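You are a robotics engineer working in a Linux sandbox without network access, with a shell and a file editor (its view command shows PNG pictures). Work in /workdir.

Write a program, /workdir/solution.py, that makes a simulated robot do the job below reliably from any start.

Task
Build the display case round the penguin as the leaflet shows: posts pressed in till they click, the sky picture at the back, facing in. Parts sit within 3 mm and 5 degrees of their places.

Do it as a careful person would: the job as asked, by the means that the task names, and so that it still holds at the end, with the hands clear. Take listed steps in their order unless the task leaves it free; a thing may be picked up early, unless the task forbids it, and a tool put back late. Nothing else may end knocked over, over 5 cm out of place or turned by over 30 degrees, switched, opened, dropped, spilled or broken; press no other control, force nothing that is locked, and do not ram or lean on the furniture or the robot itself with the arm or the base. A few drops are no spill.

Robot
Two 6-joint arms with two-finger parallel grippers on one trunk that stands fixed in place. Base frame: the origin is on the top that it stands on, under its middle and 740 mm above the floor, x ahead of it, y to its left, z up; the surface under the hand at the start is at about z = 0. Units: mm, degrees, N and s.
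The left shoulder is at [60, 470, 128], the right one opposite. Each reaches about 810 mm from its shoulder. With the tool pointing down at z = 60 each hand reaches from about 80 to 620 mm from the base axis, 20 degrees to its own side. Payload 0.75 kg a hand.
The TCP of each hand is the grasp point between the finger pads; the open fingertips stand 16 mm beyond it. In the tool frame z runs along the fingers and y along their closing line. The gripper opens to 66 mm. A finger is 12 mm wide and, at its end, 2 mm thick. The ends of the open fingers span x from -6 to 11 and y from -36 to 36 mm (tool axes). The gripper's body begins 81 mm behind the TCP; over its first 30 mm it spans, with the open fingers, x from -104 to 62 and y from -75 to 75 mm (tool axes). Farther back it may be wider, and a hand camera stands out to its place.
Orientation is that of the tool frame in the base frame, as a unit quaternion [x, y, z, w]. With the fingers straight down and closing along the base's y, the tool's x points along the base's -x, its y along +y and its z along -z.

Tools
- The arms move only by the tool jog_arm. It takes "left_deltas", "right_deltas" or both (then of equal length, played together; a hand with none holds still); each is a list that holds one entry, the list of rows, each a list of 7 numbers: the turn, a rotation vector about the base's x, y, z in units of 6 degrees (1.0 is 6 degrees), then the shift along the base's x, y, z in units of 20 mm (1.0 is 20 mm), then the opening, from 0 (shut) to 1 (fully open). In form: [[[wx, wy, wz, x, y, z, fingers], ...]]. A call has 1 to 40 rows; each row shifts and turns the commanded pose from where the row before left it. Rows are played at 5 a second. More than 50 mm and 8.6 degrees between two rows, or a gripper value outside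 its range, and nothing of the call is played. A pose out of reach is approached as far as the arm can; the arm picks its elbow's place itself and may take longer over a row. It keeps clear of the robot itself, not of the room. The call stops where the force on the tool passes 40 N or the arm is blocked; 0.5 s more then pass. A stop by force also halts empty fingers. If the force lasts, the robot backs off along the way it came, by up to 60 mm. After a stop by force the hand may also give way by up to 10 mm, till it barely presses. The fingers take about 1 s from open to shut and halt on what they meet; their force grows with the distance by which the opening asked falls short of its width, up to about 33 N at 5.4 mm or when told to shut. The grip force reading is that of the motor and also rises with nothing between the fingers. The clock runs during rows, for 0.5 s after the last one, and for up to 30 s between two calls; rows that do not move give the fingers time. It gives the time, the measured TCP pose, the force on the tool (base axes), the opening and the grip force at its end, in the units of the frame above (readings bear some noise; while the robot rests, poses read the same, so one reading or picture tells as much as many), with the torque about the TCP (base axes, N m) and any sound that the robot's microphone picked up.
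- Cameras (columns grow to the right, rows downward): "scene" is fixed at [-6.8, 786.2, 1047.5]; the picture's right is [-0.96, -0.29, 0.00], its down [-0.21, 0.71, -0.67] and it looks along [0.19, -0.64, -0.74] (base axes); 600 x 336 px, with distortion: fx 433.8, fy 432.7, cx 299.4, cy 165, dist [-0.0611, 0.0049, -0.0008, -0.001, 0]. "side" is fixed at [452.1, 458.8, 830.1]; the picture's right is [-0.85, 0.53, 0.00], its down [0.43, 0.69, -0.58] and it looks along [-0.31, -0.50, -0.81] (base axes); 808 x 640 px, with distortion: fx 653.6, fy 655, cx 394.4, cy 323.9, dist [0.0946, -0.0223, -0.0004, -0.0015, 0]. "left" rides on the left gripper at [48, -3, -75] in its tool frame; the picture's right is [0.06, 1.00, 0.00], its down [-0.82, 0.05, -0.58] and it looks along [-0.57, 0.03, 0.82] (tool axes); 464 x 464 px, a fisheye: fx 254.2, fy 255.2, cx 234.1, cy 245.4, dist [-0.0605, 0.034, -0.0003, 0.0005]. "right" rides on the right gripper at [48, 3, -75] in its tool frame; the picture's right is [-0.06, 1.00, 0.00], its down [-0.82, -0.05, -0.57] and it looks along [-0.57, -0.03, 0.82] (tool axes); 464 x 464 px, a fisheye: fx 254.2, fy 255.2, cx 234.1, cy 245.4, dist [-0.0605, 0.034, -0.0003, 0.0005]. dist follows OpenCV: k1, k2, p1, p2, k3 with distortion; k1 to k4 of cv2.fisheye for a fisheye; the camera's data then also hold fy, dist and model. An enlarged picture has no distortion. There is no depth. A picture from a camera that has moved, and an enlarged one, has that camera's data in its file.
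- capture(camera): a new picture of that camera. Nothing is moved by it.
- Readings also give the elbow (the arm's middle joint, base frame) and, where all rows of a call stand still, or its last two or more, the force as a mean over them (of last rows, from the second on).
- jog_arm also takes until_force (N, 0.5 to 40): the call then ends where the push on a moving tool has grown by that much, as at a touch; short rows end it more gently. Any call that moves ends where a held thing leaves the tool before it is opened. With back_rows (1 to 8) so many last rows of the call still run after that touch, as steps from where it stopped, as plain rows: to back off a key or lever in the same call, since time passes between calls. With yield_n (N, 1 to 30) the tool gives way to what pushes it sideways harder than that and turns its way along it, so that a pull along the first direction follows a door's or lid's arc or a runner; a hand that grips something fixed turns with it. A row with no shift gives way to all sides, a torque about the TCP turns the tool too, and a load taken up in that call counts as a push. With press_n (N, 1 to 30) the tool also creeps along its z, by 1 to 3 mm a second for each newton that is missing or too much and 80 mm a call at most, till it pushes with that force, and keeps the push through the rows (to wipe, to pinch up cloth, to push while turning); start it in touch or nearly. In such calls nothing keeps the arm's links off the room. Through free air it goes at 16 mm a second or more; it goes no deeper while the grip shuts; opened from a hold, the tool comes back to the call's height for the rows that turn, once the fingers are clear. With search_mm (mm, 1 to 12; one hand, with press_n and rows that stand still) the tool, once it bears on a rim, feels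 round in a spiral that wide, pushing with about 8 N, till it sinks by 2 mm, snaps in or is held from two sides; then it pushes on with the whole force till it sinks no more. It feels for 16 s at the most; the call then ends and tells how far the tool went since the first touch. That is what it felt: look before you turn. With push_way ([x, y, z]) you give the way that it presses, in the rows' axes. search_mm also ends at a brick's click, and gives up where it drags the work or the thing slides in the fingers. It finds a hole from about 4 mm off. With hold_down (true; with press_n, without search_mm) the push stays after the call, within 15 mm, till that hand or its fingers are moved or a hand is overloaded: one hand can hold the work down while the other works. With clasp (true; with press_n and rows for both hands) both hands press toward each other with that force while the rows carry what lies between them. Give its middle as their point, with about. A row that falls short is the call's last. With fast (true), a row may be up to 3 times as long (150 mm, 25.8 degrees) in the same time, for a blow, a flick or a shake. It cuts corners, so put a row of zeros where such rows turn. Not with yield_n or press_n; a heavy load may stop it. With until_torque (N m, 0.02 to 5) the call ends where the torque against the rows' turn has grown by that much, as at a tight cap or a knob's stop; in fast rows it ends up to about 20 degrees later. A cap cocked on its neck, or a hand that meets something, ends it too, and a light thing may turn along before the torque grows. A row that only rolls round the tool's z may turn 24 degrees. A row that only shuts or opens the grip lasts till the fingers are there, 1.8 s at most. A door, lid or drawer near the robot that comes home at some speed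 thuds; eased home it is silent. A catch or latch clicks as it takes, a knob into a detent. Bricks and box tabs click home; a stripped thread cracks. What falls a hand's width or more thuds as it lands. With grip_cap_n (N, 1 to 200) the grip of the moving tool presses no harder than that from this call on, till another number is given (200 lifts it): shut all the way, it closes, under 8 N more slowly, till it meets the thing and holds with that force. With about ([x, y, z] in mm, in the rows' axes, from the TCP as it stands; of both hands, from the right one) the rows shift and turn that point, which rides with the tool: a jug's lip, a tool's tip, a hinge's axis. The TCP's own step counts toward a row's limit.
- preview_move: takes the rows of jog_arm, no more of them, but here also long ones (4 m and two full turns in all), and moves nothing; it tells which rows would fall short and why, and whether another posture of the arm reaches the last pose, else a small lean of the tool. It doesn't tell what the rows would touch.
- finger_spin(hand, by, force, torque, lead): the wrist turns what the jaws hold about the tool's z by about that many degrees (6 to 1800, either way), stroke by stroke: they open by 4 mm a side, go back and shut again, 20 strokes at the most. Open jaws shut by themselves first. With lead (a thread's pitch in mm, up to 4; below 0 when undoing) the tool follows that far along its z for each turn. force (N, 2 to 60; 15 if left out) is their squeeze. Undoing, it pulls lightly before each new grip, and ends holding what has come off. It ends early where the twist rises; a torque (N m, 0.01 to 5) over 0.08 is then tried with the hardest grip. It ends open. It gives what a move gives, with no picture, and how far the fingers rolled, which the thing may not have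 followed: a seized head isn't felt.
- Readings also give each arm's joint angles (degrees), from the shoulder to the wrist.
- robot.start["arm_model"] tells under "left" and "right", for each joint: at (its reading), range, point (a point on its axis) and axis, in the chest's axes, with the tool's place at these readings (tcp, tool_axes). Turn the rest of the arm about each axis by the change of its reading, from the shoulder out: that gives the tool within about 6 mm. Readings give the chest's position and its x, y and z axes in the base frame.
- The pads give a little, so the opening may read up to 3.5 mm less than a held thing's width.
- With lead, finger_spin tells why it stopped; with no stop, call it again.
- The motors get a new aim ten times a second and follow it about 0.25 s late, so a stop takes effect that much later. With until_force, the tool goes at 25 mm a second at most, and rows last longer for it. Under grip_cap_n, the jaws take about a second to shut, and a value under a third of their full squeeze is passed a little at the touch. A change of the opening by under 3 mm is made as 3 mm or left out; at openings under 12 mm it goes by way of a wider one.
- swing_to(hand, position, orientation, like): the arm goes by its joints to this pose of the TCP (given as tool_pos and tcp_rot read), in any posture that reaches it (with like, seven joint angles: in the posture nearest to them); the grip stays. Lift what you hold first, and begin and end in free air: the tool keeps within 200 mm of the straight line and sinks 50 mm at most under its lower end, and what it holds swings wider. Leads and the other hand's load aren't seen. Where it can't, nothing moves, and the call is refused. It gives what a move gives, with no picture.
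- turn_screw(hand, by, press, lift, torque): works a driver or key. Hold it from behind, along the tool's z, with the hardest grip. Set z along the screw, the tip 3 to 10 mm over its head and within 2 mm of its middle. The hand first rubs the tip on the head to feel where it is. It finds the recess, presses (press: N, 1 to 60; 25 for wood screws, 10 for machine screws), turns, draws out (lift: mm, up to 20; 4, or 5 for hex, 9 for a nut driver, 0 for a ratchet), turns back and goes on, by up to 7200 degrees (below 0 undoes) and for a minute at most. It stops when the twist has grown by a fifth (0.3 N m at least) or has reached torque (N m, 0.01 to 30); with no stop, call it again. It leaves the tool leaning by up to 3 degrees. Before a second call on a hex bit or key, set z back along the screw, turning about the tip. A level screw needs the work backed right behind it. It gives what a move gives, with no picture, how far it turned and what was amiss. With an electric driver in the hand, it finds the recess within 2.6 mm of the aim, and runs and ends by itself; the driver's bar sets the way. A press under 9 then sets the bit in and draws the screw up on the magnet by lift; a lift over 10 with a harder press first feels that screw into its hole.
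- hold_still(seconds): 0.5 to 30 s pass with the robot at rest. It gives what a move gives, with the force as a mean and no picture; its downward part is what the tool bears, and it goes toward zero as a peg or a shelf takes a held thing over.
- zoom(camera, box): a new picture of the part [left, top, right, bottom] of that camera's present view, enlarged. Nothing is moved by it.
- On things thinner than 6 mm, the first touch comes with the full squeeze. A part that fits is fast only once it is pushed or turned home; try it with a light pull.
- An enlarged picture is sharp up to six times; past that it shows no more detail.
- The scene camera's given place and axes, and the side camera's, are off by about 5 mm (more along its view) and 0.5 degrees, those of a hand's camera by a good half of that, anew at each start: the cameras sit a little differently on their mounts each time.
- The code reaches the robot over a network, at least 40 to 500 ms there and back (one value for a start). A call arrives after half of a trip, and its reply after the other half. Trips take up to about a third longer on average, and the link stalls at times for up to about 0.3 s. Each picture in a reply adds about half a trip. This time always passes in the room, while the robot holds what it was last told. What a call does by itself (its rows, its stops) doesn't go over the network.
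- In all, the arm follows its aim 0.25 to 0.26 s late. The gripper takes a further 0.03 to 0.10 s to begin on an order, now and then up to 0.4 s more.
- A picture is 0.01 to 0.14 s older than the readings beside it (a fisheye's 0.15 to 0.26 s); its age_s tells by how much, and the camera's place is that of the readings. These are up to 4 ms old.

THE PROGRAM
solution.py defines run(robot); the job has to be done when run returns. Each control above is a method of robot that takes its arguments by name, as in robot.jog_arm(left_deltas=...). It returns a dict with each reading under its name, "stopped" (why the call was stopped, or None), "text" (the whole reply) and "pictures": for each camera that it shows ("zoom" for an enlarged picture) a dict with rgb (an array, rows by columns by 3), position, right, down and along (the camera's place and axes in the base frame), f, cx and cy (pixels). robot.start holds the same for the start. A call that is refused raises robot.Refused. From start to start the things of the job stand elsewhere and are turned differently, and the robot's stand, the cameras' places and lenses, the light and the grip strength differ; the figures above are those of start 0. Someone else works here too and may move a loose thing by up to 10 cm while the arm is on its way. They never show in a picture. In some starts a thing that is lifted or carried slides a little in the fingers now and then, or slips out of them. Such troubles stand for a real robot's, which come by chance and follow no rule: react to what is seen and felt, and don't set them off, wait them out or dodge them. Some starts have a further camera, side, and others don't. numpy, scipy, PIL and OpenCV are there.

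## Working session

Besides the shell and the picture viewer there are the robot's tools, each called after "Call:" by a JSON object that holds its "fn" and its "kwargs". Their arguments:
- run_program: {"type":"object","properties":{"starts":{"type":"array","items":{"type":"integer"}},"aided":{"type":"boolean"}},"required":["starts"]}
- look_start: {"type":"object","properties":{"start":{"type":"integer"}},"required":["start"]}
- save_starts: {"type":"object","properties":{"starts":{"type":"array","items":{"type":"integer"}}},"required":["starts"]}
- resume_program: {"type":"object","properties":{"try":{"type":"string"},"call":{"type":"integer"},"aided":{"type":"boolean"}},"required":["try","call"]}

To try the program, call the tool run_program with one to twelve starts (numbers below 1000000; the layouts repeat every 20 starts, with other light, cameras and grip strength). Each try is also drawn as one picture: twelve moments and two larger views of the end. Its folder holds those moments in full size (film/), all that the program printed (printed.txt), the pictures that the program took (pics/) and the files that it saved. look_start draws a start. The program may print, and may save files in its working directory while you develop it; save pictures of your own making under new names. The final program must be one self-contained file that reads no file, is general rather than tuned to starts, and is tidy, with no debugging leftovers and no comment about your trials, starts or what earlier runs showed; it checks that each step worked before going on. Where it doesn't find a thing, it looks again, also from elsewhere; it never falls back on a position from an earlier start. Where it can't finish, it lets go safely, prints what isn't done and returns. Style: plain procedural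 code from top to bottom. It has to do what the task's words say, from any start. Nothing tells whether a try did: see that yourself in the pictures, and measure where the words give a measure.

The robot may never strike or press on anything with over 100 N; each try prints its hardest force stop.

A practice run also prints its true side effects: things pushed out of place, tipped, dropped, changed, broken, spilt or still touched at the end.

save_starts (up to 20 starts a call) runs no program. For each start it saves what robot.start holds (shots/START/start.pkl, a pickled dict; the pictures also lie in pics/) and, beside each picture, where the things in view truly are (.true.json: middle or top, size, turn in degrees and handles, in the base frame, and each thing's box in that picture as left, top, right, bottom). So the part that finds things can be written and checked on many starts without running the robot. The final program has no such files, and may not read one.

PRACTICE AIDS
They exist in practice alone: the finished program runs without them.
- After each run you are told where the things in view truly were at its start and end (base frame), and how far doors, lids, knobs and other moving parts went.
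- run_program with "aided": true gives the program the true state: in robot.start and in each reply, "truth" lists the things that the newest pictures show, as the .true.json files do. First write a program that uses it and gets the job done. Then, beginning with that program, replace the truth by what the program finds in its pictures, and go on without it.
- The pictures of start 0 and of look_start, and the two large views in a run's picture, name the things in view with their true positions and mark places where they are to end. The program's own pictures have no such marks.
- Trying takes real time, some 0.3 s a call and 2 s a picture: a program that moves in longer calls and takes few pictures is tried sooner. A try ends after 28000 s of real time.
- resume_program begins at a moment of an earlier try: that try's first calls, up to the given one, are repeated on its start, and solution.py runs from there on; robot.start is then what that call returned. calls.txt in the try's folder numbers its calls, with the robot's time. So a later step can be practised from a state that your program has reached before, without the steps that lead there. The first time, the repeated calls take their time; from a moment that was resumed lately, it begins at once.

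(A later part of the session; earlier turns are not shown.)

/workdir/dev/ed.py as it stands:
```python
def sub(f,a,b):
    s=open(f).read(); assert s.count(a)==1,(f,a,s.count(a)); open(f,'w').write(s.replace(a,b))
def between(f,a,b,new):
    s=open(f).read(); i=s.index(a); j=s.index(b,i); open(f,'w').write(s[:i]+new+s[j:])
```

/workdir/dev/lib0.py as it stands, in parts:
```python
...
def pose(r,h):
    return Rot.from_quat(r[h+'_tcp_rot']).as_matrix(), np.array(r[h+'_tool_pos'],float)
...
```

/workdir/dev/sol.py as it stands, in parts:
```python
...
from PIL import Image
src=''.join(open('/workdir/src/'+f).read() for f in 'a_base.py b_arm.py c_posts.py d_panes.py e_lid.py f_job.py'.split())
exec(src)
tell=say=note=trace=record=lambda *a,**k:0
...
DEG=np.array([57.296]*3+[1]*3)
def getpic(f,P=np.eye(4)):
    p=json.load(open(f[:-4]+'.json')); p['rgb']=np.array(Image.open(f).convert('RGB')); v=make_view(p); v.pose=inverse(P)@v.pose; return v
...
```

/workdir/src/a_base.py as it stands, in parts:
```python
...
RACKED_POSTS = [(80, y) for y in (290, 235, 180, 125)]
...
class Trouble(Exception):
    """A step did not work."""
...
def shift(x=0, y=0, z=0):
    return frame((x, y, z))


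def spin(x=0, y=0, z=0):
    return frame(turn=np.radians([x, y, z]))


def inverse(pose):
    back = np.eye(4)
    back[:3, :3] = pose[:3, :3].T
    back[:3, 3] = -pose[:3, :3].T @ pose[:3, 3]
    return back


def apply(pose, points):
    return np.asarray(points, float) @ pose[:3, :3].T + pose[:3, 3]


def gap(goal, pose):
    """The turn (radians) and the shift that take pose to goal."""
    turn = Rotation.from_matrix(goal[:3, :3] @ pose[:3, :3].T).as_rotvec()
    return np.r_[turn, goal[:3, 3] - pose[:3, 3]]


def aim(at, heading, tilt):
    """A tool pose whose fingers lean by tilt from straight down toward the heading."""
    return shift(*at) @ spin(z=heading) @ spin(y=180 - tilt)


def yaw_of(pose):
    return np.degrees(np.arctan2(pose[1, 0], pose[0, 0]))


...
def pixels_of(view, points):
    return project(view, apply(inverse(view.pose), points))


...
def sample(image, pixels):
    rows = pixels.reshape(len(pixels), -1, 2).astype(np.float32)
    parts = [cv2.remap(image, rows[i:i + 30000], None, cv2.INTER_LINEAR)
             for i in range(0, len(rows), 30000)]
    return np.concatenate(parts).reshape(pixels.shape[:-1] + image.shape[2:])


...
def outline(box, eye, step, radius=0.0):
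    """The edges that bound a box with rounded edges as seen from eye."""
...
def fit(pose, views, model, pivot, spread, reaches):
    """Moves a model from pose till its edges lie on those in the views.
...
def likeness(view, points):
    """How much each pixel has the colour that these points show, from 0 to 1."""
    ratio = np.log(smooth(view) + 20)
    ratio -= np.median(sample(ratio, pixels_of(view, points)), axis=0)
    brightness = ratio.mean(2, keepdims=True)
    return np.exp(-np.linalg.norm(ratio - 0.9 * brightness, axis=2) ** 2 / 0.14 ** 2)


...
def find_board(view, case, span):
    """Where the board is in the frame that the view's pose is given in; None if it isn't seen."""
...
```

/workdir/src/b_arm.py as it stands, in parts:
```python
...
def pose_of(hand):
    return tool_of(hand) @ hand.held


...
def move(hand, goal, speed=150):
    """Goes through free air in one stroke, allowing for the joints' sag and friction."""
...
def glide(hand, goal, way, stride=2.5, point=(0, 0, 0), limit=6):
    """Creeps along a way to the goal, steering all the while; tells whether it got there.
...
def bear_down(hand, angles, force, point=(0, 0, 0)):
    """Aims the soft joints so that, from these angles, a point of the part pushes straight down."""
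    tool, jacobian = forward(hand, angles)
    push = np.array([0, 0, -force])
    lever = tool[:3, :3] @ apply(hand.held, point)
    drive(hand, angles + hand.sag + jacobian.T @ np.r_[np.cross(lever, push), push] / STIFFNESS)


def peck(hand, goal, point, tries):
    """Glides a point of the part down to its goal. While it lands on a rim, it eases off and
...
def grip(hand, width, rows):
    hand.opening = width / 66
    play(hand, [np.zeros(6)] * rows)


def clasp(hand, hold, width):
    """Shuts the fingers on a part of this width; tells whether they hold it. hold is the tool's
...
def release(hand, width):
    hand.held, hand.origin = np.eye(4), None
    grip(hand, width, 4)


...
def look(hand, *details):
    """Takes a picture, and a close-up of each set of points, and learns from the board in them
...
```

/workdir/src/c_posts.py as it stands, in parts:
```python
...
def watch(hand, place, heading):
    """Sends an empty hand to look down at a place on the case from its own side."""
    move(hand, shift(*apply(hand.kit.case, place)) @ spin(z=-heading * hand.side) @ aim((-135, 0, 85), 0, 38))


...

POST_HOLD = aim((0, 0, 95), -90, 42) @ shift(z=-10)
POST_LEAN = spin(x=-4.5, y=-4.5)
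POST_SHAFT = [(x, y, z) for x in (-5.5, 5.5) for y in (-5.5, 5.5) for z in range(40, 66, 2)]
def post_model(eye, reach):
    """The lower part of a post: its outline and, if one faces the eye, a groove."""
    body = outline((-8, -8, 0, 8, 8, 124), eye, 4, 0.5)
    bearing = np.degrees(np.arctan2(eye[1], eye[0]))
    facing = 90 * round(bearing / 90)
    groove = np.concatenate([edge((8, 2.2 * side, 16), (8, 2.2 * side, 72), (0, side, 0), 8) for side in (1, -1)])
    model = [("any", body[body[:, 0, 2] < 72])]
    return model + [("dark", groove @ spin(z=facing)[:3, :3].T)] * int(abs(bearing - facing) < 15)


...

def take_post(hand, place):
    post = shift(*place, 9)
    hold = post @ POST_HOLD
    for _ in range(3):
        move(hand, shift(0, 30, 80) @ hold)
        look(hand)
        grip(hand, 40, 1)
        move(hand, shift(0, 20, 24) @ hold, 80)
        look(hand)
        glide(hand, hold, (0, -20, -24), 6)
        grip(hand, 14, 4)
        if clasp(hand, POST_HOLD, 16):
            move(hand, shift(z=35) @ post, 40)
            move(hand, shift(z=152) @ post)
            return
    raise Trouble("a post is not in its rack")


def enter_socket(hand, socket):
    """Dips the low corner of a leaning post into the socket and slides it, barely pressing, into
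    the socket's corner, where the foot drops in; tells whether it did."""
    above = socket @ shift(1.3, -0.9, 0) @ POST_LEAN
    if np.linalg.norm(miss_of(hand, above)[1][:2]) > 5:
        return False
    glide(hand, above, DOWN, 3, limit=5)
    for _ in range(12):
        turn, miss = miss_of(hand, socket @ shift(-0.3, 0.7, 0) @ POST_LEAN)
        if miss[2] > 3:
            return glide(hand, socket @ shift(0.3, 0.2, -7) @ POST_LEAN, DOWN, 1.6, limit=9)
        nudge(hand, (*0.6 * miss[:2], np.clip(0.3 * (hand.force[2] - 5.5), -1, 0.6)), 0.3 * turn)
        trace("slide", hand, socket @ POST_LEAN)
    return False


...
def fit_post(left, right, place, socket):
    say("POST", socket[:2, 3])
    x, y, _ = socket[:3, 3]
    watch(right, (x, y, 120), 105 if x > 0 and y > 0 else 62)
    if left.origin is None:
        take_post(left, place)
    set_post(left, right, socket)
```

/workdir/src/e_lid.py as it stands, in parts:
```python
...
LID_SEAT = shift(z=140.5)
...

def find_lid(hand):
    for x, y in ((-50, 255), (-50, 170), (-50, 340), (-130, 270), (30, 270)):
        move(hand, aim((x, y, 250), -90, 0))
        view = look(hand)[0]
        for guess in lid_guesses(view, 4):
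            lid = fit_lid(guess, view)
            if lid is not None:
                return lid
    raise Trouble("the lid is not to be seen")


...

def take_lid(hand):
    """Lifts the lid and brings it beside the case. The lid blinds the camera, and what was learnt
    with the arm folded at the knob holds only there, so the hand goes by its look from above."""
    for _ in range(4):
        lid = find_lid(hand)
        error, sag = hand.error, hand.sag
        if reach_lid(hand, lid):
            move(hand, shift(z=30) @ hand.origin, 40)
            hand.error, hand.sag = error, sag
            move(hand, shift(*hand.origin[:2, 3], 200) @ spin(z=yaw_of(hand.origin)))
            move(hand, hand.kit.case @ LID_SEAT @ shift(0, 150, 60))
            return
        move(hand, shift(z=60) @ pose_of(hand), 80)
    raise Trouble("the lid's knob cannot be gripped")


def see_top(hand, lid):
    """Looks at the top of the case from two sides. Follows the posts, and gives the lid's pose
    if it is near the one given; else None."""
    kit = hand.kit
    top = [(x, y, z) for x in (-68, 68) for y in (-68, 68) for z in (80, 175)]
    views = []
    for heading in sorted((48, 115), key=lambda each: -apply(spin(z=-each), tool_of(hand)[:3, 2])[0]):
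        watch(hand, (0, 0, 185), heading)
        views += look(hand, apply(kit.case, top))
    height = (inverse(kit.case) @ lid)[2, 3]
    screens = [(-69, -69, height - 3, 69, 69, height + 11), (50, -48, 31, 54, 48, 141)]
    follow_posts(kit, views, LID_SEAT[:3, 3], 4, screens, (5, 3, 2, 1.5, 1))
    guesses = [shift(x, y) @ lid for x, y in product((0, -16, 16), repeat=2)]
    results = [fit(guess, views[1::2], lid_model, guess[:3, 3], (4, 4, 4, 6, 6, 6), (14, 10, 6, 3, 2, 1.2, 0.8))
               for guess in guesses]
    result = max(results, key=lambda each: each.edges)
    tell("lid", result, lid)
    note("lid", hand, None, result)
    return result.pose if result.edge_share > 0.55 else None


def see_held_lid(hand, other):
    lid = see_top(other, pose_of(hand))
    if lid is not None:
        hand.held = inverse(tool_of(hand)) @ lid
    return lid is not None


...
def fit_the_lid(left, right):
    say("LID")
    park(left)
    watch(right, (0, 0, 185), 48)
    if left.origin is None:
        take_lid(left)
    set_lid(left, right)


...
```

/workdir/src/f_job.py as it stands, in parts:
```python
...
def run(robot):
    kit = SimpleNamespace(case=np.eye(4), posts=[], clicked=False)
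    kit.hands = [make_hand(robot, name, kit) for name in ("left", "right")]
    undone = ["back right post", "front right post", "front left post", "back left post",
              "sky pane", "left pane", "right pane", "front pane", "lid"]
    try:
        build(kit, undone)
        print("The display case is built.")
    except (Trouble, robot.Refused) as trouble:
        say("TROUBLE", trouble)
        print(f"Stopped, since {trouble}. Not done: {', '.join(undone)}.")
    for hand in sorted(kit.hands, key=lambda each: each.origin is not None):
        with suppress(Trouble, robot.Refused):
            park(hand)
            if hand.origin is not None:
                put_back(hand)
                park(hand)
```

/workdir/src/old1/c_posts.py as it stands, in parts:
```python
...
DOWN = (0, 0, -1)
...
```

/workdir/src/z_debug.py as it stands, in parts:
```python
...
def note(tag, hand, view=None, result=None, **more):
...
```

```bash
cd /workdir/src; PYTHONPATH=../dev python3 - <<'E'
from ed import *
between('c_posts.py','def take_post(hand, place):','def enter_socket','''def post_guess(views, others):
    """The likeliest place of a post that stands apart from the others, which are boxes and show its colour."""
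    feet = np.stack(np.meshgrid(np.arange(-120, 161, 3), np.arange(-110, 331, 3), (9, 17, 25, 31)), -1).reshape(-1, 3)
    boxes = np.reshape(others, (-1, 2, 3))
    shafts = (boxes.mean(1)[:, None] + POST_SHAFT - (0, 0, 40)).reshape(-1, 3)
    probes = [(0, aside, z, weight) for z in range(8, 121, 14)
              for aside, weight in ((-5, 1 / 18), (5, 1 / 18), (-15, -0.7 / 18), (15, -0.7 / 18))]
    scores = np.zeros((len(views), len(feet)))
    for view, score in zip(views, scores):
        metal = likeness(view, shafts)
        for box in boxes:
            corners = pixels_of(view, list(product(*box.T)))
            cv2.fillConvexPoly(metal, cv2.convexHull(corners.astype(np.int32)), 0.3)
        toward = (view.pose[:3, 3] - feet) * (1, 1, 0)
        toward /= np.linalg.norm(toward, axis=1)[:, None]
        across = np.cross(toward, DOWN)
        for near, aside, z, weight in (*probes, (16, 0, 0, -0.15), (-18, 0, 124, -0.15)):
            score += weight * sample(metal, pixels_of(view, feet + near * toward + aside * across + (0, 0, z)))
    scores = scores.min(0) + scores.mean(0)
    return shift(*feet[scores.argmax()]), scores.max() / 2


def find_post(hand):
    """The pose of a post that stands on its own, in its rack or where it has dropped to; else None."""
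    def model(eye, reach):
        return [("any", outline(POST, eye, 4, 0.5))]

    kit = hand.kit
    spots = [aim((0, 230, 275), -90, 10), aim((-90, 200, 260), -30, 10)]
    feet = [(*place, 9) for place in kit.racked] + [apply(kit.case, (box[0] + 8, box[1] + 8, 17)) for box in kit.posts]
    views = []
    for spot in spots:
        move(hand, spot)
        views += look(hand)
    guess, clearness = post_guess(views, [np.tile(foot, 2) + POST for foot in feet])
    say("STRAY guess", guess[:3, 3], round(clearness, 2))
    note("stray0", hand, views[0], None, feet=feet)
    note("stray1", hand, views[1], None, feet=feet)
    views = []
    for spot in spots[::-1]:
        move(hand, spot)
        views.append(look(hand, apply(guess, [(0, 0, -20), (0, 0, 150)]))[1])
    note("stray2", hand, views[0], None)
    note("stray3", hand, views[1], None)
    results = [fit(guess @ spin(z=yaw), views, model, guess[:3, 3], (0.01, 0.01, 8, 3, 3, 3), (4, 3, 2, 1.2))
               for yaw in range(0, 90, 15)]
    result = max(results, key=lambda each: each.edge_share)
    tell("STRAY fit", result, np.eye(4))
    if clearness < 0.2 or result.edge_share < 0.55:
        return None
    return result.pose @ spin(z=-90 * round((yaw_of(result.pose) - 25) / 90))


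def take_post(hand, post):
    for _ in range(3):
        move(hand, post @ shift(0, 30, 80) @ POST_HOLD)
        look(hand)
        grip(hand, 40, 1)
        move(hand, post @ shift(0, 20, 24) @ POST_HOLD, 80)
        look(hand)
        glide(hand, post @ POST_HOLD, post[:3, :3] @ (0, -20, -24), 6)
        grip(hand, 14, 4)
        if clasp(hand, POST_HOLD, 16):
            move(hand, shift(z=35) @ post, 40)
            move(hand, shift(z=161 - post[2, 3]) @ post)
            return
    raise Trouble("a post cannot be gripped")


''')
sub('c_posts.py','POST_HOLD = aim','POST = (-8, -8, 0, 8, 8, 124)\nPOST_HOLD = aim')
sub('c_posts.py','body = outline((-8, -8, 0, 8, 8, 124), eye, 4, 0.5)','body = outline(POST, eye, 4, 0.5)')
sub('c_posts.py','''    if left.origin is None:
        take_post(left, place)
''','''    if place in left.kit.racked:
        left.kit.racked.remove(place)
        take_post(left, shift(*place, 9))
    elif left.origin is None:
        post = find_post(left)
        take_post(left, shift(*place, 9) if post is None else post)
''')
sub('f_job.py','posts=[], clicked=False','racked=list(RACKED_POSTS), posts=[], clicked=False')
E
cat > x14.py <<'E'


RNG = np.random.default_rng()
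PLAN = dict(done=set(), known=None)
plain_set_post, plain_find_post = set_post, find_post


def set_post(hand, other, socket):
    kit = hand.kit
    n = len(kit.posts)
    if n not in PLAN["done"]:
        PLAN["done"].add(n)
        mode = RNG.choice(["set", "set", "set", "rack"])
        if mode == "rack":
            move(hand, shift(z=36) @ hand.origin)
            look(hand)
            peck(hand, shift(z=1) @ hand.origin, (0, 0, 0), [(0, 0), (1, 1), (-1, 1), (-1, -1), (1, -1)])
        else:
            x, y, yaw = RNG.uniform([-25, 84, -30], [42, 125, 40])
            if x > 25 and RNG.random() < 0.5:
                y += RNG.uniform(0, 60)
            move(hand, shift(x, y, 161) @ spin(z=yaw))
            look(hand)
            move(hand, shift(x, y, 40) @ spin(z=yaw), 80)
            look(hand)
            glide(hand, shift(x, y, 3) @ spin(z=yaw), DOWN, 3, limit=5)
        bear_down(hand, hand.angles, 0)
        PLAN["known"] = pose_of(hand)
        say("   !! INJECT", mode, gap(pose_of(hand), np.eye(4)) * DEG)
        release(hand, 40)
        move(hand, pose_of(hand) @ shift(z=-50), 60)
        raise Trouble("injected slip")
    plain_set_post(hand, other, socket)


def find_post(hand):
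    post = plain_find_post(hand)
    NOTES[-1]["known"] = PLAN["known"]
    if post is None or np.linalg.norm(gap(post, PLAN["known"])[3:5]) > 12:
        say("   !! STRAY MISSED")
        return PLAN["known"] @ spin(z=0)
    return post


def fit_pane(left, right, place, side):
    raise SystemExit if False else Trouble("posts only")


def persist(kit, step, *arguments, plain=persist):
    if step is fit_pane:
        raise Trouble("posts only")
    return plain(kit, step, *arguments)
E
./mk x14.py
cd ../dev; cat > t113.py <<'E'
from sol import *
import time
D='/workdir/runs/039_start506/pics/'
for n in '123_left 186_left 244_left 127_left'.split():
    v=getpic(D+n+'.png',shift(275)); b=find_board(v,np.eye(4),60); v.pose=inverse(b.pose)@v.pose
    t=time.time(); g,c=post_guess([v],[np.tile(f,2)+POST for f in ((80,180,9),(80,125,9),(52,-52,17))]); print(n,g[:3,3],c,time.time()-t)
E
python3 t113.py
```

```text
unused []
long lines [1078, 1517]
123_left [ 21. 130.   9.] 0.9285814017785015 0.14704132080078125
186_left [ 21. 130.   9.] 0.9180389935063431 0.15877938270568848
244_left [ 21. 130.   9.] 0.9106654587376397 0.13797736167907715
127_left [ 21. 142.  17.] 0.8159105831146007 0.14936375617980957
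```

```bash
cd /workdir/src; PYTHONPATH=../dev python3 - <<'E'
from ed import *
s=open('e_lid.py').read()
i=s.index('def see_top'); j=s.index('def see_held_lid'); top=s[i:j]
s=s[:i]+s[j:]
k=s.index('def find_lid'); s=s[:k]+top+s[k:]
open('e_lid.py','w').write(s)
sub('e_lid.py','def find_lid(hand):\n','def find_lid(hand, other):\n    """The pose of the lid, on the board or, if it has dropped there, on the case."""\n')
sub('e_lid.py','''    raise Trouble("the lid is not to be seen")
''','''    lid = see_top(other, hand.kit.case @ LID_SEAT)
    if lid is None:
        raise Trouble("the lid is not to be seen")
    watch(other, (0, 0, 185), 48)
    return lid
''')
sub('e_lid.py','def take_lid(hand):','def take_lid(hand, other):')
sub('e_lid.py','lid = find_lid(hand)','lid = find_lid(hand, other)')
sub('e_lid.py','take_lid(left)','take_lid(left, right)')
E
./mk; sed -n 66,215p e_lid.py
```

```text
unused []
long lines [1078, 1522]
    return result.pose @ spin(z=-90 * round((yaw_of(result.pose) - 5) / 90))


def see_top(hand, lid):
    """Looks at the top of the case from two sides. Follows the posts, and gives the lid's pose
    if it is near the one given; else None."""
    kit = hand.kit
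    top = [(x, y, z) for x in (-68, 68) for y in (-68, 68) for z in (80, 175)]
    views = []
    for heading in sorted((48, 115), key=lambda each: -apply(spin(z=-each), tool_of(hand)[:3, 2])[0]):
        watch(hand, (0, 0, 185), heading)
        views += look(hand, apply(kit.case, top))
    height = (inverse(kit.case) @ lid)[2, 3]
    screens = [(-69, -69, height - 3, 69, 69, height + 11), (50, -48, 31, 54, 48, 141)]
    follow_posts(kit, views, LID_SEAT[:3, 3], 4, screens, (5, 3, 2, 1.5, 1))
    guesses = [shift(x, y) @ lid for x, y in product((0, -16, 16), repeat=2)]
    results = [fit(guess, views[1::2], lid_model, guess[:3, 3], (4, 4, 4, 6, 6, 6), (14, 10, 6, 3, 2, 1.2, 0.8))
               for guess in guesses]
    result = max(results, key=lambda each: each.edges)
    tell("lid", result, lid)
    note("lid", hand, None, result)
    return result.pose if result.edge_share > 0.55 else None


def find_lid(hand, other):
    """The pose of the lid, on the board or, if it has dropped there, on the case."""
    for x, y in ((-50, 255), (-50, 170), (-50, 340), (-130, 270), (30, 270)):
        move(hand, aim((x, y, 250), -90, 0))
        view = look(hand)[0]
        for guess in lid_guesses(view, 4):
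            lid = fit_lid(guess, view)
            if lid is not None:
                return lid
    lid = see_top(other, hand.kit.case @ LID_SEAT)
    if lid is None:
        raise Trouble("the lid is not to be seen")
    watch(other, (0, 0, 185), 48)
    return lid


def plan_lid(hand, lid):
    """The hold that neither folds the arm too tightly at the knob nor stretches it too far over the case."""
    holds = [aim((0, 0, 21.5), -55, tilt) @ shift(-1, 0, -8) for tilt in (30, 24, 18, 12)]
    over_case = hand.kit.case @ LID_SEAT @ shift(z=55)
    return min(holds, key=lambda hold: max(stretch(hand, over_case @ hold), 565) - min(stretch(hand, lid @ hold), 170))


def reach_lid(hand, lid):
    """Closes in on the knob, looking on the way; tells whether the fingers hold it."""
    hold = plan_lid(hand, lid)
    say("hold", np.degrees(np.arccos(-hold[2, 2])))
    move(hand, lid @ shift(-12, 16, 100) @ hold)
    grip(hand, 48, 1)
    lid = fit_lid(lid, look(hand)[0])
    if lid is None:
        return False
    move(hand, lid @ shift(-9, 12, 36) @ hold, 80)
    lid = fit_lid(lid, snapshot(hand))
    if lid is None or not glide(hand, lid @ hold, lid[:3, :3] @ (9, -12, -36), 6):
        return False
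    grip(hand, 20, 4)
    return clasp(hand, hold, 21)


def take_lid(hand, other):
    """Lifts the lid and brings it beside the case. The lid blinds the camera, and what was learnt
    with the arm folded at the knob holds only there, so the hand goes by its look from above."""
    for _ in range(4):
        lid = find_lid(hand, other)
        error, sag = hand.error, hand.sag
        if reach_lid(hand, lid):
            move(hand, shift(z=30) @ hand.origin, 40)
            hand.error, hand.sag = error, sag
            move(hand, shift(*hand.origin[:2, 3], 200) @ spin(z=yaw_of(hand.origin)))
            move(hand, hand.kit.case @ LID_SEAT @ shift(0, 150, 60))
            return
        move(hand, shift(z=60) @ pose_of(hand), 80)
    raise Trouble("the lid's knob cannot be gripped")


def see_held_lid(hand, other):
    lid = see_top(other, pose_of(hand))
    if lid is not None:
        hand.held = inverse(tool_of(hand)) @ lid
    return lid is not None


def set_lid(hand, other):
    """Lowers the held lid onto the pegs and lets go."""
    kit = hand.kit
    move(hand, kit.case @ LID_SEAT @ shift(z=55))
    tries = [(0, 0), (0, 0), (0.7, 0.7), (-0.7, 0.7), (-0.7, -0.7), (0.7, -0.7)]
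    for _ in range(4):
        move(hand, kit.case @ LID_SEAT @ shift(z=36), 60)
        if not see_held_lid(hand, other):
            say("NOT SEEN")
            continue
        glide(hand, kit.case @ LID_SEAT @ shift(z=17), DOWN, 3)
        if see_held_lid(hand, other) and peck(hand, kit.case @ LID_SEAT @ shift(z=2), (0, 0, 0), tries):
            break
        say("NOT IN")
    else:
        raise Trouble("the lid does not go onto the pegs")
    glide(hand, kit.case @ LID_SEAT @ shift(z=-3), DOWN, 1.6, limit=5)
    trace("seated", hand, kit.case @ LID_SEAT)
    bear_down(hand, hand.angles, 0)
    release(hand, 40)
    move(hand, shift(-10, 15, 60) @ pose_of(hand), 80)


def fit_the_lid(left, right):
    say("LID")
    park(left)
    watch(right, (0, 0, 185), 48)
    if left.origin is None:
        take_lid(left, right)
    set_lid(left, right)


def check_lid(left, right):
    """Makes sure that the lid lies flat on the posts; if it lies amiss, it is set again."""
    kit = left.kit
    if left.origin is not None:
        fit_the_lid(left, right)
    for _ in range(3):
        lid = see_top(right, kit.case @ LID_SEAT)
        if lid is None:
            continue
        miss = gap(lid, kit.case @ LID_SEAT)
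        say("FINAL", miss * DEG)
        if np.linalg.norm(miss[:3]) < np.radians(1.5) and np.linalg.norm(miss[3:]) < 2.5:
            return
        watch(right, (0, 0, 185), 48)
        if reach_lid(left, lid):
            move(left, shift(z=40) @ pose_of(left), 40)
            set_lid(left, right)
    raise Trouble("the lid is not seen to lie on the posts")
```

Call:
{"fn": "run_program", "kwargs": {"starts": [506,500], "aided": false}}

```text
start 506: the program ran to its end; ended at 788 s after 736 calls; force stops 0; side effects: none; picture: runs/040_start506/film.png
truly, at the start (base frame, mm): sky pane middle [370.0, -215.0, 68.0], turned -90.0 degrees; clear pane middle [310.0, -215.0, 68.0], turned -90.0 degrees; clear pane middle [250.0, -215.0, 68.0], turned -90.0 degrees; clear pane middle [190.0, -215.0, 68.0], turned -90.0 degrees; case lid middle [147.0, 248.0, 22.0], turned -118.0 degrees; grooved corner post middle [355.0, 290.0, 75.0], turned -90.0 degrees; grooved corner post middle [355.0, 235.0, 75.0], turned -90.0 degrees; grooved corner post middle [355.0, 180.0, 75.0], turned -90.0 degrees; grooved corner post middle [355.0, 125.0, 75.0], turned -90.0 degrees; penguin plinth middle [275.0, 0.0, 54.0], turned -90.0 degrees; blue work board middle [295.0, 0.0, 16.0], turned -90.0 degrees; display case leaflet middle [564.0, 65.0, 133.0], turned -90.0 degrees
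truly, at the end (base frame, mm): sky pane middle [326.0, 1.0, 86.0], turned -90.0 degrees; clear pane middle [274.0, -52.0, 86.0], turned 180.0 degrees; clear pane middle [222.0, 1.0, 86.0], turned -90.0 degrees; clear pane middle [275.0, 52.0, 86.0], turned 0.0 degrees; case lid middle [275.0, 0.0, 154.0], turned -90.0 degrees; grooved corner post middle [326.0, -52.0, 83.0], turned -90.0 degrees; grooved corner post middle [222.0, -52.0, 83.0], turned -89.0 degrees; grooved corner post middle [222.0, 52.0, 83.0], turned -89.0 degrees; grooved corner post middle [326.0, 52.0, 83.0], turned -90.0 degrees; penguin plinth middle [274.0, 0.0, 54.0], turned -90.0 degrees; blue work board middle [295.0, 0.0, 16.0], turned -90.0 degrees; display case leaflet middle [564.0, 65.0, 133.0], turned -90.0 degrees; clay doughnut middle [240.0, 580.0, 9.0], turned 90.0 degrees
truly, parts that move: pink mailer right inner wall turns from 90 (shut) to 0 (open) degrees: 0 at the start, 0 to 0 on the way, 0 at the end
The display case is built.

start 500: the program ran to its end; ended at 914 s after 694 calls; force stops 0; side effects: none; picture: runs/040_start500/film.png
truly, at the start (base frame, mm): sky pane middle [370.0, -215.0, 68.0], turned -90.0 degrees; clear pane middle [310.0, -215.0, 68.0], turned -90.0 degrees; clear pane middle [250.0, -215.0, 68.0], turned -90.0 degrees; clear pane middle [190.0, -215.0, 68.0], turned -90.0 degrees; case lid middle [154.0, 174.0, 22.0], turned 0.0 degrees; grooved corner post middle [355.0, 290.0, 75.0], turned -90.0 degrees; grooved corner post middle [355.0, 235.0, 75.0], turned -90.0 degrees; grooved corner post middle [355.0, 180.0, 75.0], turned -90.0 degrees; grooved corner post middle [355.0, 125.0, 75.0], turned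 -90.0 degrees; penguin plinth middle [275.0, 0.0, 54.0], turned -90.0 degrees; blue work board middle [295.0, 0.0, 16.0], turned -90.0 degrees; display case leaflet middle [577.0, 21.0, 133.0], turned -92.0 degrees
truly, at the end (base frame, mm): sky pane middle [325.0, 1.0, 86.0], turned -89.0 degrees; clear pane middle [274.0, -52.0, 86.0], turned -179.0 degrees; clear pane middle [221.0, 0.0, 86.0], turned -89.0 degrees; clear pane middle [273.0, 52.0, 86.0], turned 1.0 degrees; case lid middle [274.0, 1.0, 154.0], turned 1.0 degrees; grooved corner post middle [326.0, -51.0, 83.0], turned -89.0 degrees; grooved corner post middle [222.0, -52.0, 83.0], turned -89.0 degrees; grooved corner post middle [221.0, 52.0, 83.0], turned -89.0 degrees; grooved corner post middle [325.0, 53.0, 83.0], turned -89.0 degrees; penguin plinth middle [274.0, 0.0, 54.0], turned -89.0 degrees; blue work board middle [295.0, 0.0, 16.0], turned -90.0 degrees; display case leaflet middle [577.0, 21.0, 133.0], turned -92.0 degrees; clay doughnut middle [240.0, 580.0, 9.0], turned 90.0 degrees
The display case is built.
```

```bash
cd /workdir; dev/sm 040; grep -n -E -B4 -A14 "RETRY" runs/040_start506/say.txt | cut -c1-220 | head -70; grep -E "knob" runs/040_start500/say.txt
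```

```text
500: P P P P | backr | leftl | rightr | frontr | LID     [-0.07 -0.05 -0.06 0.27 0.7 -0.1 ]
506: P P P P | backr | leftl | rightr | frontr <595  n143 NOT IN> | LID     [-0.04 0.01 0.11 0.46 -0.12 -0.25]
 623   812 n146 knob 20 0.41174 [-120.48  175.35    9.86] 0.3129231243763877
 626   817 n147 knob 14 0.55896103 [-120.92  174.09    7.81] 0.1973815374308707
 628   820 n147 knob 9 0.50583464 [-119.73  173.9     9.16] 0.7096911921242309
```

```bash
cd /workdir/src; ./mk x14.py; grep -n -B12 -A6 "NOT IN" ../runs/040_start506/say.txt | cut -c1-200
```

```text
unused []
long lines [1078, 1522]
402- 584   628 n138   glide  r -0.1 0.2 -0.0 | 0.6 -0.2 2.5 F -0.9 0.0 2.4 3.2
403- 585   629 n138   glide  r -0.2 0.3 -0.0 | 0.3 -0.2 1.4 F 0.2 0.4 2.0 3.2
404- 586   630 n138   glide  r -0.0 0.3 -0.1 | 0.8 0.4 0.6 F -0.2 1.4 2.1 3.7
405- 587   631 n138   glide  r -0.1 0.3 -0.2 | 0.6 -0.2 -1.3 F 0.8 0.5 1.1 3.0
406- 588   632 n138   glide  r -0.1 0.3 -0.2 | 0.1 -0.5 6.0 F 1.0 0.4 1.4 1.1
407- 589   633 n138   glide  r -0.0 0.2 -0.3 | 0.4 0.2 2.8 F 0.5 0.1 2.5 0
408- 590   634 n138   glide  r -0.1 0.3 -0.3 | 0.2 -0.4 -0.4 F 0.4 1.3 2.0 0
409- 591   635 n138   glide  r -2.7 0.5 0.1 | 0.1 -0.4 -5.5 F 2.3 2.8 2.1 0
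410- 595   635 n142 posts [-0.   -0.   -0.05  0.06  0.12  0.  ] e 157 0.78
411- 595   635 n142 posts [-0.   -0.   -0.02  0.07  0.08  0.  ] e 124 0.75
412- 595   635 n142 pane [ 0.2  -0.03 -0.26 -2.48  0.56  0.32] 30 31 0.69
413- 595   635 n143 corners [ 45.13  -0.04 -20.44 -50.67  -0.34 -14.16]
414: 595   635 n143 NOT IN
415- 602   641 n147 posts [-0.   -0.    0.37 -0.51 -0.48  0.  ] e 156 0.78
416- 602   641 n147 posts [-0.    0.    0.07 -0.11 -0.05 -0.  ] e 149 0.79
417- 602   641 n147 pane [ 0.03 -0.35 -0.28  2.21  0.14 -0.2 ] 35 40 0.98
418- 603   643 n148   glide  r 0.3 -0.2 -0.5 | 1.8 5.0 27.9 F 2.3 5.5 0.8 2.8
419- 604   644 n148   glide  r 0.2 -0.1 -0.6 | 0.9 2.6 24.9 F 2.4 5.9 2.4 2.9
420- 605   645 n148   glide  r 0.4 -0.2 -0.2 | -0.6 1.6 21.4 F 3.3 5.4 1.6 2.3
```

Call:
{"fn": "run_program", "kwargs": {"starts": [521,522,527,528,533], "aided": false}}

```text
start 521: the program ran to its end; ended at 911 s after 607 calls; force stops 0; side effects: none; picture: runs/041_start521/film.png
truly, at the start (base frame, mm): sky pane middle [420.0, -165.0, 68.0], turned -90.0 degrees; clear pane middle [360.0, -165.0, 68.0], turned -90.0 degrees; clear pane middle [300.0, -165.0, 68.0], turned -90.0 degrees; clear pane middle [240.0, -165.0, 68.0], turned -90.0 degrees; case lid middle [256.0, 329.0, 22.0], turned -93.0 degrees; grooved corner post middle [405.0, 340.0, 75.0], turned -90.0 degrees; grooved corner post middle [405.0, 285.0, 75.0], turned -90.0 degrees; grooved corner post middle [405.0, 230.0, 75.0], turned -90.0 degrees; grooved corner post middle [405.0, 175.0, 75.0], turned -90.0 degrees; penguin plinth middle [325.0, 50.0, 54.0], turned -90.0 degrees; blue work board middle [345.0, 50.0, 16.0], turned -90.0 degrees; display case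 leaflet middle [634.0, -27.0, 133.0], turned -90.0 degrees
truly, at the end (base frame, mm): sky pane middle [420.0, -165.0, 68.0], turned -90.0 degrees; clear pane middle [360.0, -165.0, 68.0], turned -90.0 degrees; clear pane middle [300.0, -165.0, 68.0], turned -90.0 degrees; clear pane middle [240.0, -165.0, 68.0], turned -90.0 degrees; case lid middle [256.0, 329.0, 22.0], turned -93.0 degrees; grooved corner post middle [376.0, -2.0, 83.0], turned -90.0 degrees; grooved corner post middle [272.0, -2.0, 83.0], turned -90.0 degrees; grooved corner post middle [273.0, 102.0, 83.0], turned -90.0 degrees; grooved corner post middle [405.0, 175.0, 75.0], turned -86.0 degrees; penguin plinth middle [325.0, 50.0, 54.0], turned -90.0 degrees; blue work board middle [345.0, 50.0, 16.0], turned -90.0 degrees; display case leaflet middle [634.0, -27.0, 133.0], turned -90.0 degrees; clay doughnut middle [290.0, 630.0, 9.0], turned 90.0 degrees
Stopped, since a post cannot be gripped. Not done: back left post, sky pane, left pane, right pane, front pane, lid.

start 522: the program ran to its end; ended at 727 s after 543 calls; force stops 0; side effects: none; picture: runs/041_start522/film.png
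truly, at the start (base frame, mm): sky pane middle [370.0, -215.0, 68.0], turned -90.0 degrees; clear pane middle [310.0, -215.0, 68.0], turned -90.0 degrees; clear pane middle [250.0, -215.0, 68.0], turned -90.0 degrees; clear pane middle [190.0, -215.0, 68.0], turned -90.0 degrees; case lid middle [248.0, 233.0, 22.0], turned 88.0 degrees; grooved corner post middle [355.0, 290.0, 75.0], turned -90.0 degrees; grooved corner post middle [355.0, 235.0, 75.0], turned -90.0 degrees; grooved corner post middle [355.0, 180.0, 75.0], turned -90.0 degrees; grooved corner post middle [355.0, 125.0, 75.0], turned -90.0 degrees; penguin plinth middle [275.0, 0.0, 54.0], turned -90.0 degrees; blue work board middle [295.0, 0.0, 16.0], turned -90.0 degrees; display case leaflet middle [574.0, -41.0, 133.0], turned -87.0 degrees
truly, at the end (base frame, mm): sky pane middle [370.0, -215.0, 68.0], turned -90.0 degrees; clear pane middle [310.0, -215.0, 68.0], turned -90.0 degrees; clear pane middle [250.0, -215.0, 68.0], turned -90.0 degrees; clear pane middle [190.0, -215.0, 68.0], turned -90.0 degrees; case lid middle [248.0, 233.0, 22.0], turned 88.0 degrees; grooved corner post middle [326.0, -52.0, 83.0], turned -90.0 degrees; grooved corner post middle [222.0, -51.0, 83.0], turned -90.0 degrees; grooved corner post middle [223.0, 53.0, 83.0], turned -90.0 degrees; grooved corner post middle [327.0, 52.0, 83.0], turned -180.0 degrees; penguin plinth middle [274.0, 1.0, 54.0], turned -90.0 degrees; blue work board middle [295.0, 0.0, 16.0], turned -90.0 degrees; display case leaflet middle [574.0, -41.0, 133.0], turned -87.0 degrees; clay doughnut middle [240.0, 580.0, 9.0], turned 90.0 degrees
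Stopped, since posts only. Not done: sky pane, left pane, right pane, front pane, lid.

start 527: the program ran to its end; ended at 804 s after 555 calls; force stops 0; side effects: none; picture: runs/041_start527/film.png
truly, at the start (base frame, mm): sky pane middle [420.0, -265.0, 68.0], turned -90.0 degrees; clear pane middle [360.0, -265.0, 68.0], turned -90.0 degrees; clear pane middle [300.0, -265.0, 68.0], turned -90.0 degrees; clear pane middle [240.0, -265.0, 68.0], turned -90.0 degrees; case lid middle [263.0, 218.0, 22.0], turned 65.0 degrees; grooved corner post middle [405.0, 240.0, 75.0], turned -90.0 degrees; grooved corner post middle [405.0, 185.0, 75.0], turned -90.0 degrees; grooved corner post middle [405.0, 130.0, 75.0], turned -90.0 degrees; grooved corner post middle [405.0, 75.0, 75.0], turned -90.0 degrees; penguin plinth middle [325.0, -50.0, 54.0], turned -90.0 degrees; blue work board middle [345.0, -50.0, 16.0], turned -90.0 degrees; display case leaflet middle [628.0, 2.0, 133.0], turned -91.0 degrees
truly, at the end (base frame, mm): sky pane middle [420.0, -265.0, 68.0], turned -90.0 degrees; clear pane middle [360.0, -265.0, 68.0], turned -90.0 degrees; clear pane middle [300.0, -265.0, 68.0], turned -90.0 degrees; clear pane middle [240.0, -265.0, 68.0], turned -90.0 degrees; case lid middle [263.0, 218.0, 22.0], turned 65.0 degrees; grooved corner post middle [376.0, -102.0, 83.0], turned -89.0 degrees; grooved corner post middle [272.0, -101.0, 83.0], turned -90.0 degrees; grooved corner post middle [273.0, 3.0, 83.0], turned -90.0 degrees; grooved corner post middle [377.0, 2.0, 83.0], turned -90.0 degrees; penguin plinth middle [324.0, -49.0, 54.0], turned -90.0 degrees; blue work board middle [345.0, -50.0, 16.0],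 turned -90.0 degrees; display case leaflet middle [628.0, 2.0, 133.0], turned -91.0 degrees; clay doughnut middle [290.0, 530.0, 9.0], turned 90.0 degrees
Stopped, since posts only. Not done: sky pane, left pane, right pane, front pane, lid.

start 528: the program ran to its end; ended at 980 s after 613 calls; force stops 0; side effects: none; picture: runs/041_start528/film.png
truly, at the start (base frame, mm): sky pane middle [370.0, -165.0, 68.0], turned -90.0 degrees; clear pane middle [310.0, -165.0, 68.0], turned -90.0 degrees; clear pane middle [250.0, -165.0, 68.0], turned -90.0 degrees; clear pane middle [190.0, -165.0, 68.0], turned -90.0 degrees; case lid middle [228.0, 353.0, 22.0], turned 89.0 degrees; grooved corner post middle [355.0, 340.0, 75.0], turned -90.0 degrees; grooved corner post middle [355.0, 285.0, 75.0], turned -90.0 degrees; grooved corner post middle [355.0, 230.0, 75.0], turned -90.0 degrees; grooved corner post middle [355.0, 175.0, 75.0], turned -90.0 degrees; penguin plinth middle [275.0, 50.0, 54.0], turned -90.0 degrees; blue work board middle [295.0, 50.0, 16.0], turned -90.0 degrees; display case leaflet middle [576.0, 70.0, 133.0], turned -89.0 degrees; clay doughnut middle [240.0, 630.0, 9.0], turned 90.0 degrees
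truly, at the end (base frame, mm): sky pane middle [370.0, -165.0, 68.0], turned -90.0 degrees; clear pane middle [310.0, -165.0, 68.0], turned -90.0 degrees; clear pane middle [250.0, -165.0, 68.0], turned -90.0 degrees; clear pane middle [190.0, -165.0, 68.0], turned -90.0 degrees; case lid middle [228.0, 353.0, 22.0], turned 88.0 degrees; grooved corner post middle [328.0, -3.0, 83.0], turned -90.0 degrees; grooved corner post middle [224.0, -3.0, 83.0], turned -90.0 degrees; grooved corner post middle [223.0, 101.0, 83.0], turned -90.0 degrees; grooved corner post middle [355.0, 175.0, 75.0], turned -85.0 degrees; penguin plinth middle [276.0, 49.0, 54.0], turned -90.0 degrees; blue work board middle [295.0, 50.0, 16.0], turned -90.0 degrees; display case leaflet middle [576.0, 70.0, 133.0], turned -89.0 degrees; clay doughnut middle [240.0, 630.0, 9.0], turned 90.0 degrees
Stopped, since a post cannot be gripped. Not done: back left post, sky pane, left pane, right pane, front pane, lid.

start 533: the program ran to its end; ended at 338 s after 246 calls; force stops 0; side effects: none; picture: runs/041_start533/film.png
truly, at the start (base frame, mm): sky pane middle [370.0, -215.0, 68.0], turned -90.0 degrees; clear pane middle [310.0, -215.0, 68.0], turned -90.0 degrees; clear pane middle [250.0, -215.0, 68.0], turned -90.0 degrees; clear pane middle [190.0, -215.0, 68.0], turned -90.0 degrees; case lid middle [248.0, 181.0, 22.0], turned 91.0 degrees; grooved corner post middle [355.0, 290.0, 75.0], turned -90.0 degrees; grooved corner post middle [355.0, 235.0, 75.0], turned -90.0 degrees; grooved corner post middle [355.0, 180.0, 75.0], turned -90.0 degrees; grooved corner post middle [355.0, 125.0, 75.0], turned -90.0 degrees; penguin plinth middle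 [275.0, 0.0, 54.0], turned -90.0 degrees; blue work board middle [295.0, 0.0, 16.0], turned -90.0 degrees; display case leaflet middle [561.0, -12.0, 133.0], turned -90.0 degrees
truly, at the end (base frame, mm): sky pane middle [370.0, -215.0, 68.0], turned -90.0 degrees; clear pane middle [310.0, -215.0, 68.0], turned -90.0 degrees; clear pane middle [250.0, -215.0, 68.0], turned -90.0 degrees; clear pane middle [190.0, -215.0, 68.0], turned -90.0 degrees; case lid middle [248.0, 181.0, 22.0], turned 90.0 degrees; grooved corner post middle [243.0, 53.0, 39.0], turned -5.0 degrees; grooved corner post middle [355.0, 235.0, 75.0], turned -90.0 degrees; grooved corner post middle [355.0, 180.0, 75.0], turned -90.0 degrees; grooved corner post middle [355.0, 125.0, 75.0], turned -90.0 degrees; penguin plinth middle [275.0, 0.0, 54.0], turned -90.0 degrees; blue work board middle [295.0, 0.0, 16.0], turned -90.0 degrees; display case leaflet middle [561.0, -12.0, 133.0], turned -90.0 degrees; clay doughnut middle [240.0, 580.0, 9.0], turned 90.0 degrees
Stopped, since a post cannot be gripped. Not done: back right post, front right post, front left post, back left post, sky pane, left pane, right pane, front pane, lid.
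```

```bash
cd /workdir; for r in runs/041*; do echo "== $r"; grep -E "POST|INJECT|STRAY|RETRY|TROUBLE|NOT|!!" $r/say.txt | grep -v snap | cut -c1-150; done
```

```text
== runs/041_start521
  15    26 n3   POST [ 52. -52.]
  56    85 n6      !! INJECT rack [ -0.32   0.66  -0.12  77.79 287.53   7.81]
  58    90 n6   RETRY injected slip
  65   103 n7   POST [ 52. -52.]
  70   112 n9   STRAY guess [ 84. 292.   9.] 0.76
  76   119 n17  STRAY fit [ -0.01   0.    90.09  79.76 290.66  16.58] e 121 0.78
 132   196 n32  POST [-52. -52.]
 164   245 n36     !! INJECT set [-0.44 -0.36  8.11 11.27 86.55  9.06]
 166   249 n36  RETRY injected slip
 173   263 n37  POST [-52. -52.]
 178   273 n39  STRAY guess [ 9. 91.  9.] 0.86
 184   280 n47  STRAY fit [-0.   -0.    8.92 11.17 88.04  9.04] e 155 0.99
 244   360 n62  POST [-52.  52.]
 277   408 n66     !! INJECT set [ -0.61   0.36 -15.39  -2.65 107.73   6.79]
 279   413 n66  RETRY injected slip
 286   427 n67  POST [-52.  52.]
 291   438 n69  STRAY guess [  0. 106.   9.] 0.87
 297   444 n77  STRAY fit [ -0.    -0.   -15.43  -1.59 107.66   9.09] e 156 1.00
 360   528 n92  POST [52. 52.]
 409   595 n95     !! INJECT rack [ -0.59   0.07   0.05  81.16 125.34   7.92]
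 411   600 n95  RETRY injected slip
 418   613 n96  POST [52. 52.]
 423   624 n98  STRAY guess [ 81. 124.   9.] 0.62
 429   631 n106 STRAY fit [  0.     0.    52.18  82.17 122.85   3.87] e 114 0.73
 475   698 n112 RETRY a post cannot be gripped
 482   712 n113 POST [52. 52.]
 487   724 n115 STRAY guess [ 78. 127.  25.] 0.59
 493   730 n123 STRAY fit [  0.     0.    52.3   81.82 121.69  17.72] e 117 0.75
 538   796 n129 RETRY a post cannot be gripped
 545   811 n130 POST [52. 52.]
 550   822 n132 STRAY guess [ 84. 124.   9.] 0.53
 556   829 n140 STRAY fit [ -0.     0.    30.62  84.19 122.79   7.43] e 106 0.68
 601   896 n146 TROUBLE a post cannot be gripped
== runs/041_start522
  15    24 n3   POST [ 52. -52.]
  70    94 n6      !! INJECT rack [ -0.69   1.27   1.07  78.34 288.93  29.62]
  72    98 n6   RETRY injected slip
  79   111 n7   POST [ 52. -52.]
  84   120 n9   STRAY guess [ 81. 292.  17.] 0.77
  90   126 n17  STRAY fit [ -0.     0.    89.33  79.74 290.37  19.5 ] e 118 0.76
 149   200 n32  POST [-52. -52.]
 218   285 n35     !! INJECT rack [ -0.12   0.74   0.19  77.71 234.51  11.06]
 220   289 n35  RETRY injected slip
 227   302 n36  POST [-52. -52.]
 232   312 n38  STRAY guess [ 81. 235.  17.] 0.53
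 238   318 n46  STRAY fit [  0.    -0.    -0.36  79.56 235.15  23.86] e 100 0.64
 298   392 n61  POST [-52.  52.]
 332   438 n65     !! INJECT set [ -0.5    0.14   9.34  -9.87 110.91   7.17]
 334   442 n65  RETRY injected slip
 341   456 n66  POST [-52.  52.]
 346   466 n68  STRAY guess [-12. 112.   9.] 0.91
 352   472 n76  STRAY fit [ -0.    -0.     9.16  -9.91 111.42   9.44] e 151 0.97
 416   550 n91  POST [52. 52.]
 450   595 n95     !! INJECT set [ -0.58   0.22 -24.2   -3.82  86.14   8.68]
 452   599 n95  RETRY injected slip
 459   612 n96  POST [52. 52.]
 464   622 n98  STRAY guess [-3. 88.  9.] 0.81
 470   629 n106 STRAY fit [ -0.    -0.   -23.99  -4.33  86.74   9.14] e 155 0.99
 539   719 n122 TROUBLE posts only
== runs/041_start527
  15    25 n3   POST [ 52. -52.]
  47    73 n7      !! INJECT set [ -0.77   0.21 -12.63  -7.42  85.15  15.74]
  49    77 n7   RETRY injected slip
  56    90 n8   POST [ 52. -52.]
  61   100 n10  STRAY guess [-6. 85.  9.] 0.84
  67   106 n18  STRAY fit [ -0.    -0.01 -12.86  -6.68  86.85   9.25] e 155 0.99
 125   182 n33  POST [-52. -52.]
 167   240 n36     !! INJECT rack [  0.05   0.22  -0.19  79.81 234.55   8.87]
 169   244 n36  RETRY injected slip
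 176   258 n37  POST [-52. -52.]
 181   267 n39  STRAY guess [ 81. 235.   9.] 0.38
 187   274 n47  STRAY fit [ -0.01   0.    -0.39  80.44 234.47   8.01] e 106 0.68
 248   356 n62  POST [-52.  52.]
 283   406 n66     !! INJECT set [-0.31 -0.1   5.76 -4.02 96.49  8.69]
 285   411 n66  RETRY injected slip
 292   425 n67  POST [-52.  52.]
 297   435 n69  STRAY guess [-6. 97.  9.] 0.87
 303   442 n77  STRAY fit [-0.   -0.01  6.77 -4.28 97.67  9.26] e 156 1.00
 365   522 n92  POST [52. 52.]
 400   572 n96     !! INJECT set [ -0.65  -0.23  34.5   14.25 118.1    9.29]
 402   576 n96  RETRY injected slip
 409   590 n97  POST [52. 52.]
 414   601 n99  STRAY guess [  9. 118.   9.] 0.54
 420   608 n107 STRAY fit [  0.     0.     0.36   9.8  119.85   5.44] e 114 0.73
 466   672 n113 RETRY a post cannot be gripped
 473   686 n114 POST [52. 52.]
 478   697 n116 STRAY guess [ 12. 115.   9.] 0.61
 484   704 n124 STRAY fit [ -0.     0.    34.21  12.49 116.97   9.06] e 154 0.99
 551   795 n140 TROUBLE posts only
== runs/041_start528
  15    30 n3   POST [ 52. -52.]
  48    84 n7      !! INJECT set [ -0.63   0.13   6.3  -10.59 118.89   8.6 ]
  50    88 n7   RETRY injected slip
  57   102 n8   POST [ 52. -52.]
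  62   112 n10  STRAY guess [-12. 121.   9.] 0.85
  68   120 n18  STRAY fit [ -0.    -0.     6.56 -10.3  120.72   9.14] e 151 0.97
 129   209 n33  POST [-52. -52.]
 162   261 n37     !! INJECT set [ -0.2    0.35 -17.58 -16.67 122.35   7.5 ]
 164   266 n37  RETRY injected slip
 171   280 n38  POST [-52. -52.]
 176   291 n40  STRAY guess [-15. 121.   9.] 0.89
 182   298 n48  STRAY fit [ -0.01  -0.    72.42 -16.32 123.31   9.16] e 156 1.00
 239   381 n63  POST [-52.  52.]
 274   437 n67     !! INJECT set [ -0.72  -0.06  38.24 -18.56  89.07   6.93]
 276   441 n67  RETRY injected slip
 283   456 n68  POST [-52.  52.]
 288   468 n70  STRAY guess [-21.  88.   9.] 0.76
 294   475 n78  STRAY fit [ -0.    -0.    37.97 -18.4   89.3    9.  ] e 155 0.99
 354   563 n93  POST [52. 52.]
 408   641 n96     !! INJECT rack [  0.12   0.45   0.19  79.56 127.63   9.68]
 410   646 n96  RETRY injected slip
 417   659 n97  POST [52. 52.]
 422   671 n99  STRAY guess [ 81. 127.   9.] 0.46
 428   679 n107 STRAY fit [ -0.     0.    39.28  82.17 124.09   8.33] e 122 0.78
 475   751 n113 RETRY a post cannot be gripped
 482   766 n114 POST [52. 52.]
 487   778 n116 STRAY guess [ 84. 124.   9.] 0.56
 493   785 n124 STRAY fit [  0.     0.    32.32  84.43 122.31   7.53] e 116 0.74
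 539   856 n130 RETRY a post cannot be gripped
 546   870 n131 POST [52. 52.]
 551   882 n133 STRAY guess [ 84. 124.   9.] 0.53
 557   889 n141 STRAY fit [ -0.     0.    32.54  83.47 123.2    7.89] e 117 0.75
 607   965 n147 TROUBLE a post cannot be gripped
== runs/041_start533
  15    23 n3   POST [ 52. -52.]
  46    65 n7      !! INJECT set [ -0.73   0.42  -0.28 -15.18 110.29  15.03]
  48    70 n7   RETRY injected slip
  55    82 n8   POST [ 52. -52.]
  60    90 n10  STRAY guess [147.  34.  25.] 0.27
  66    96 n18  STRAY fit [ -0.     0.    51.79 143.25  36.04  27.43] e 75 0.48
  66    96 n18     !! STRAY MISSED
 111   153 n24  RETRY a post cannot be gripped
 118   166 n25  POST [ 52. -52.]
 123   175 n27  STRAY guess [147.  34.  25.] 0.28
 129   180 n35  STRAY fit [ -0.     0.    53.2  143.07  35.99  27.88] e 77 0.49
 129   180 n35     !! STRAY MISSED
 174   238 n41  RETRY a post cannot be gripped
 181   250 n42  POST [ 52. -52.]
 186   259 n44  STRAY guess [159. 184.  17.] 0.26
 192   265 n52  STRAY fit [  0.    -0.     5.31 159.72 185.37  17.13] e 70 0.45
 192   265 n52     !! STRAY MISSED
 240   325 n58  TROUBLE a post cannot be gripped
```

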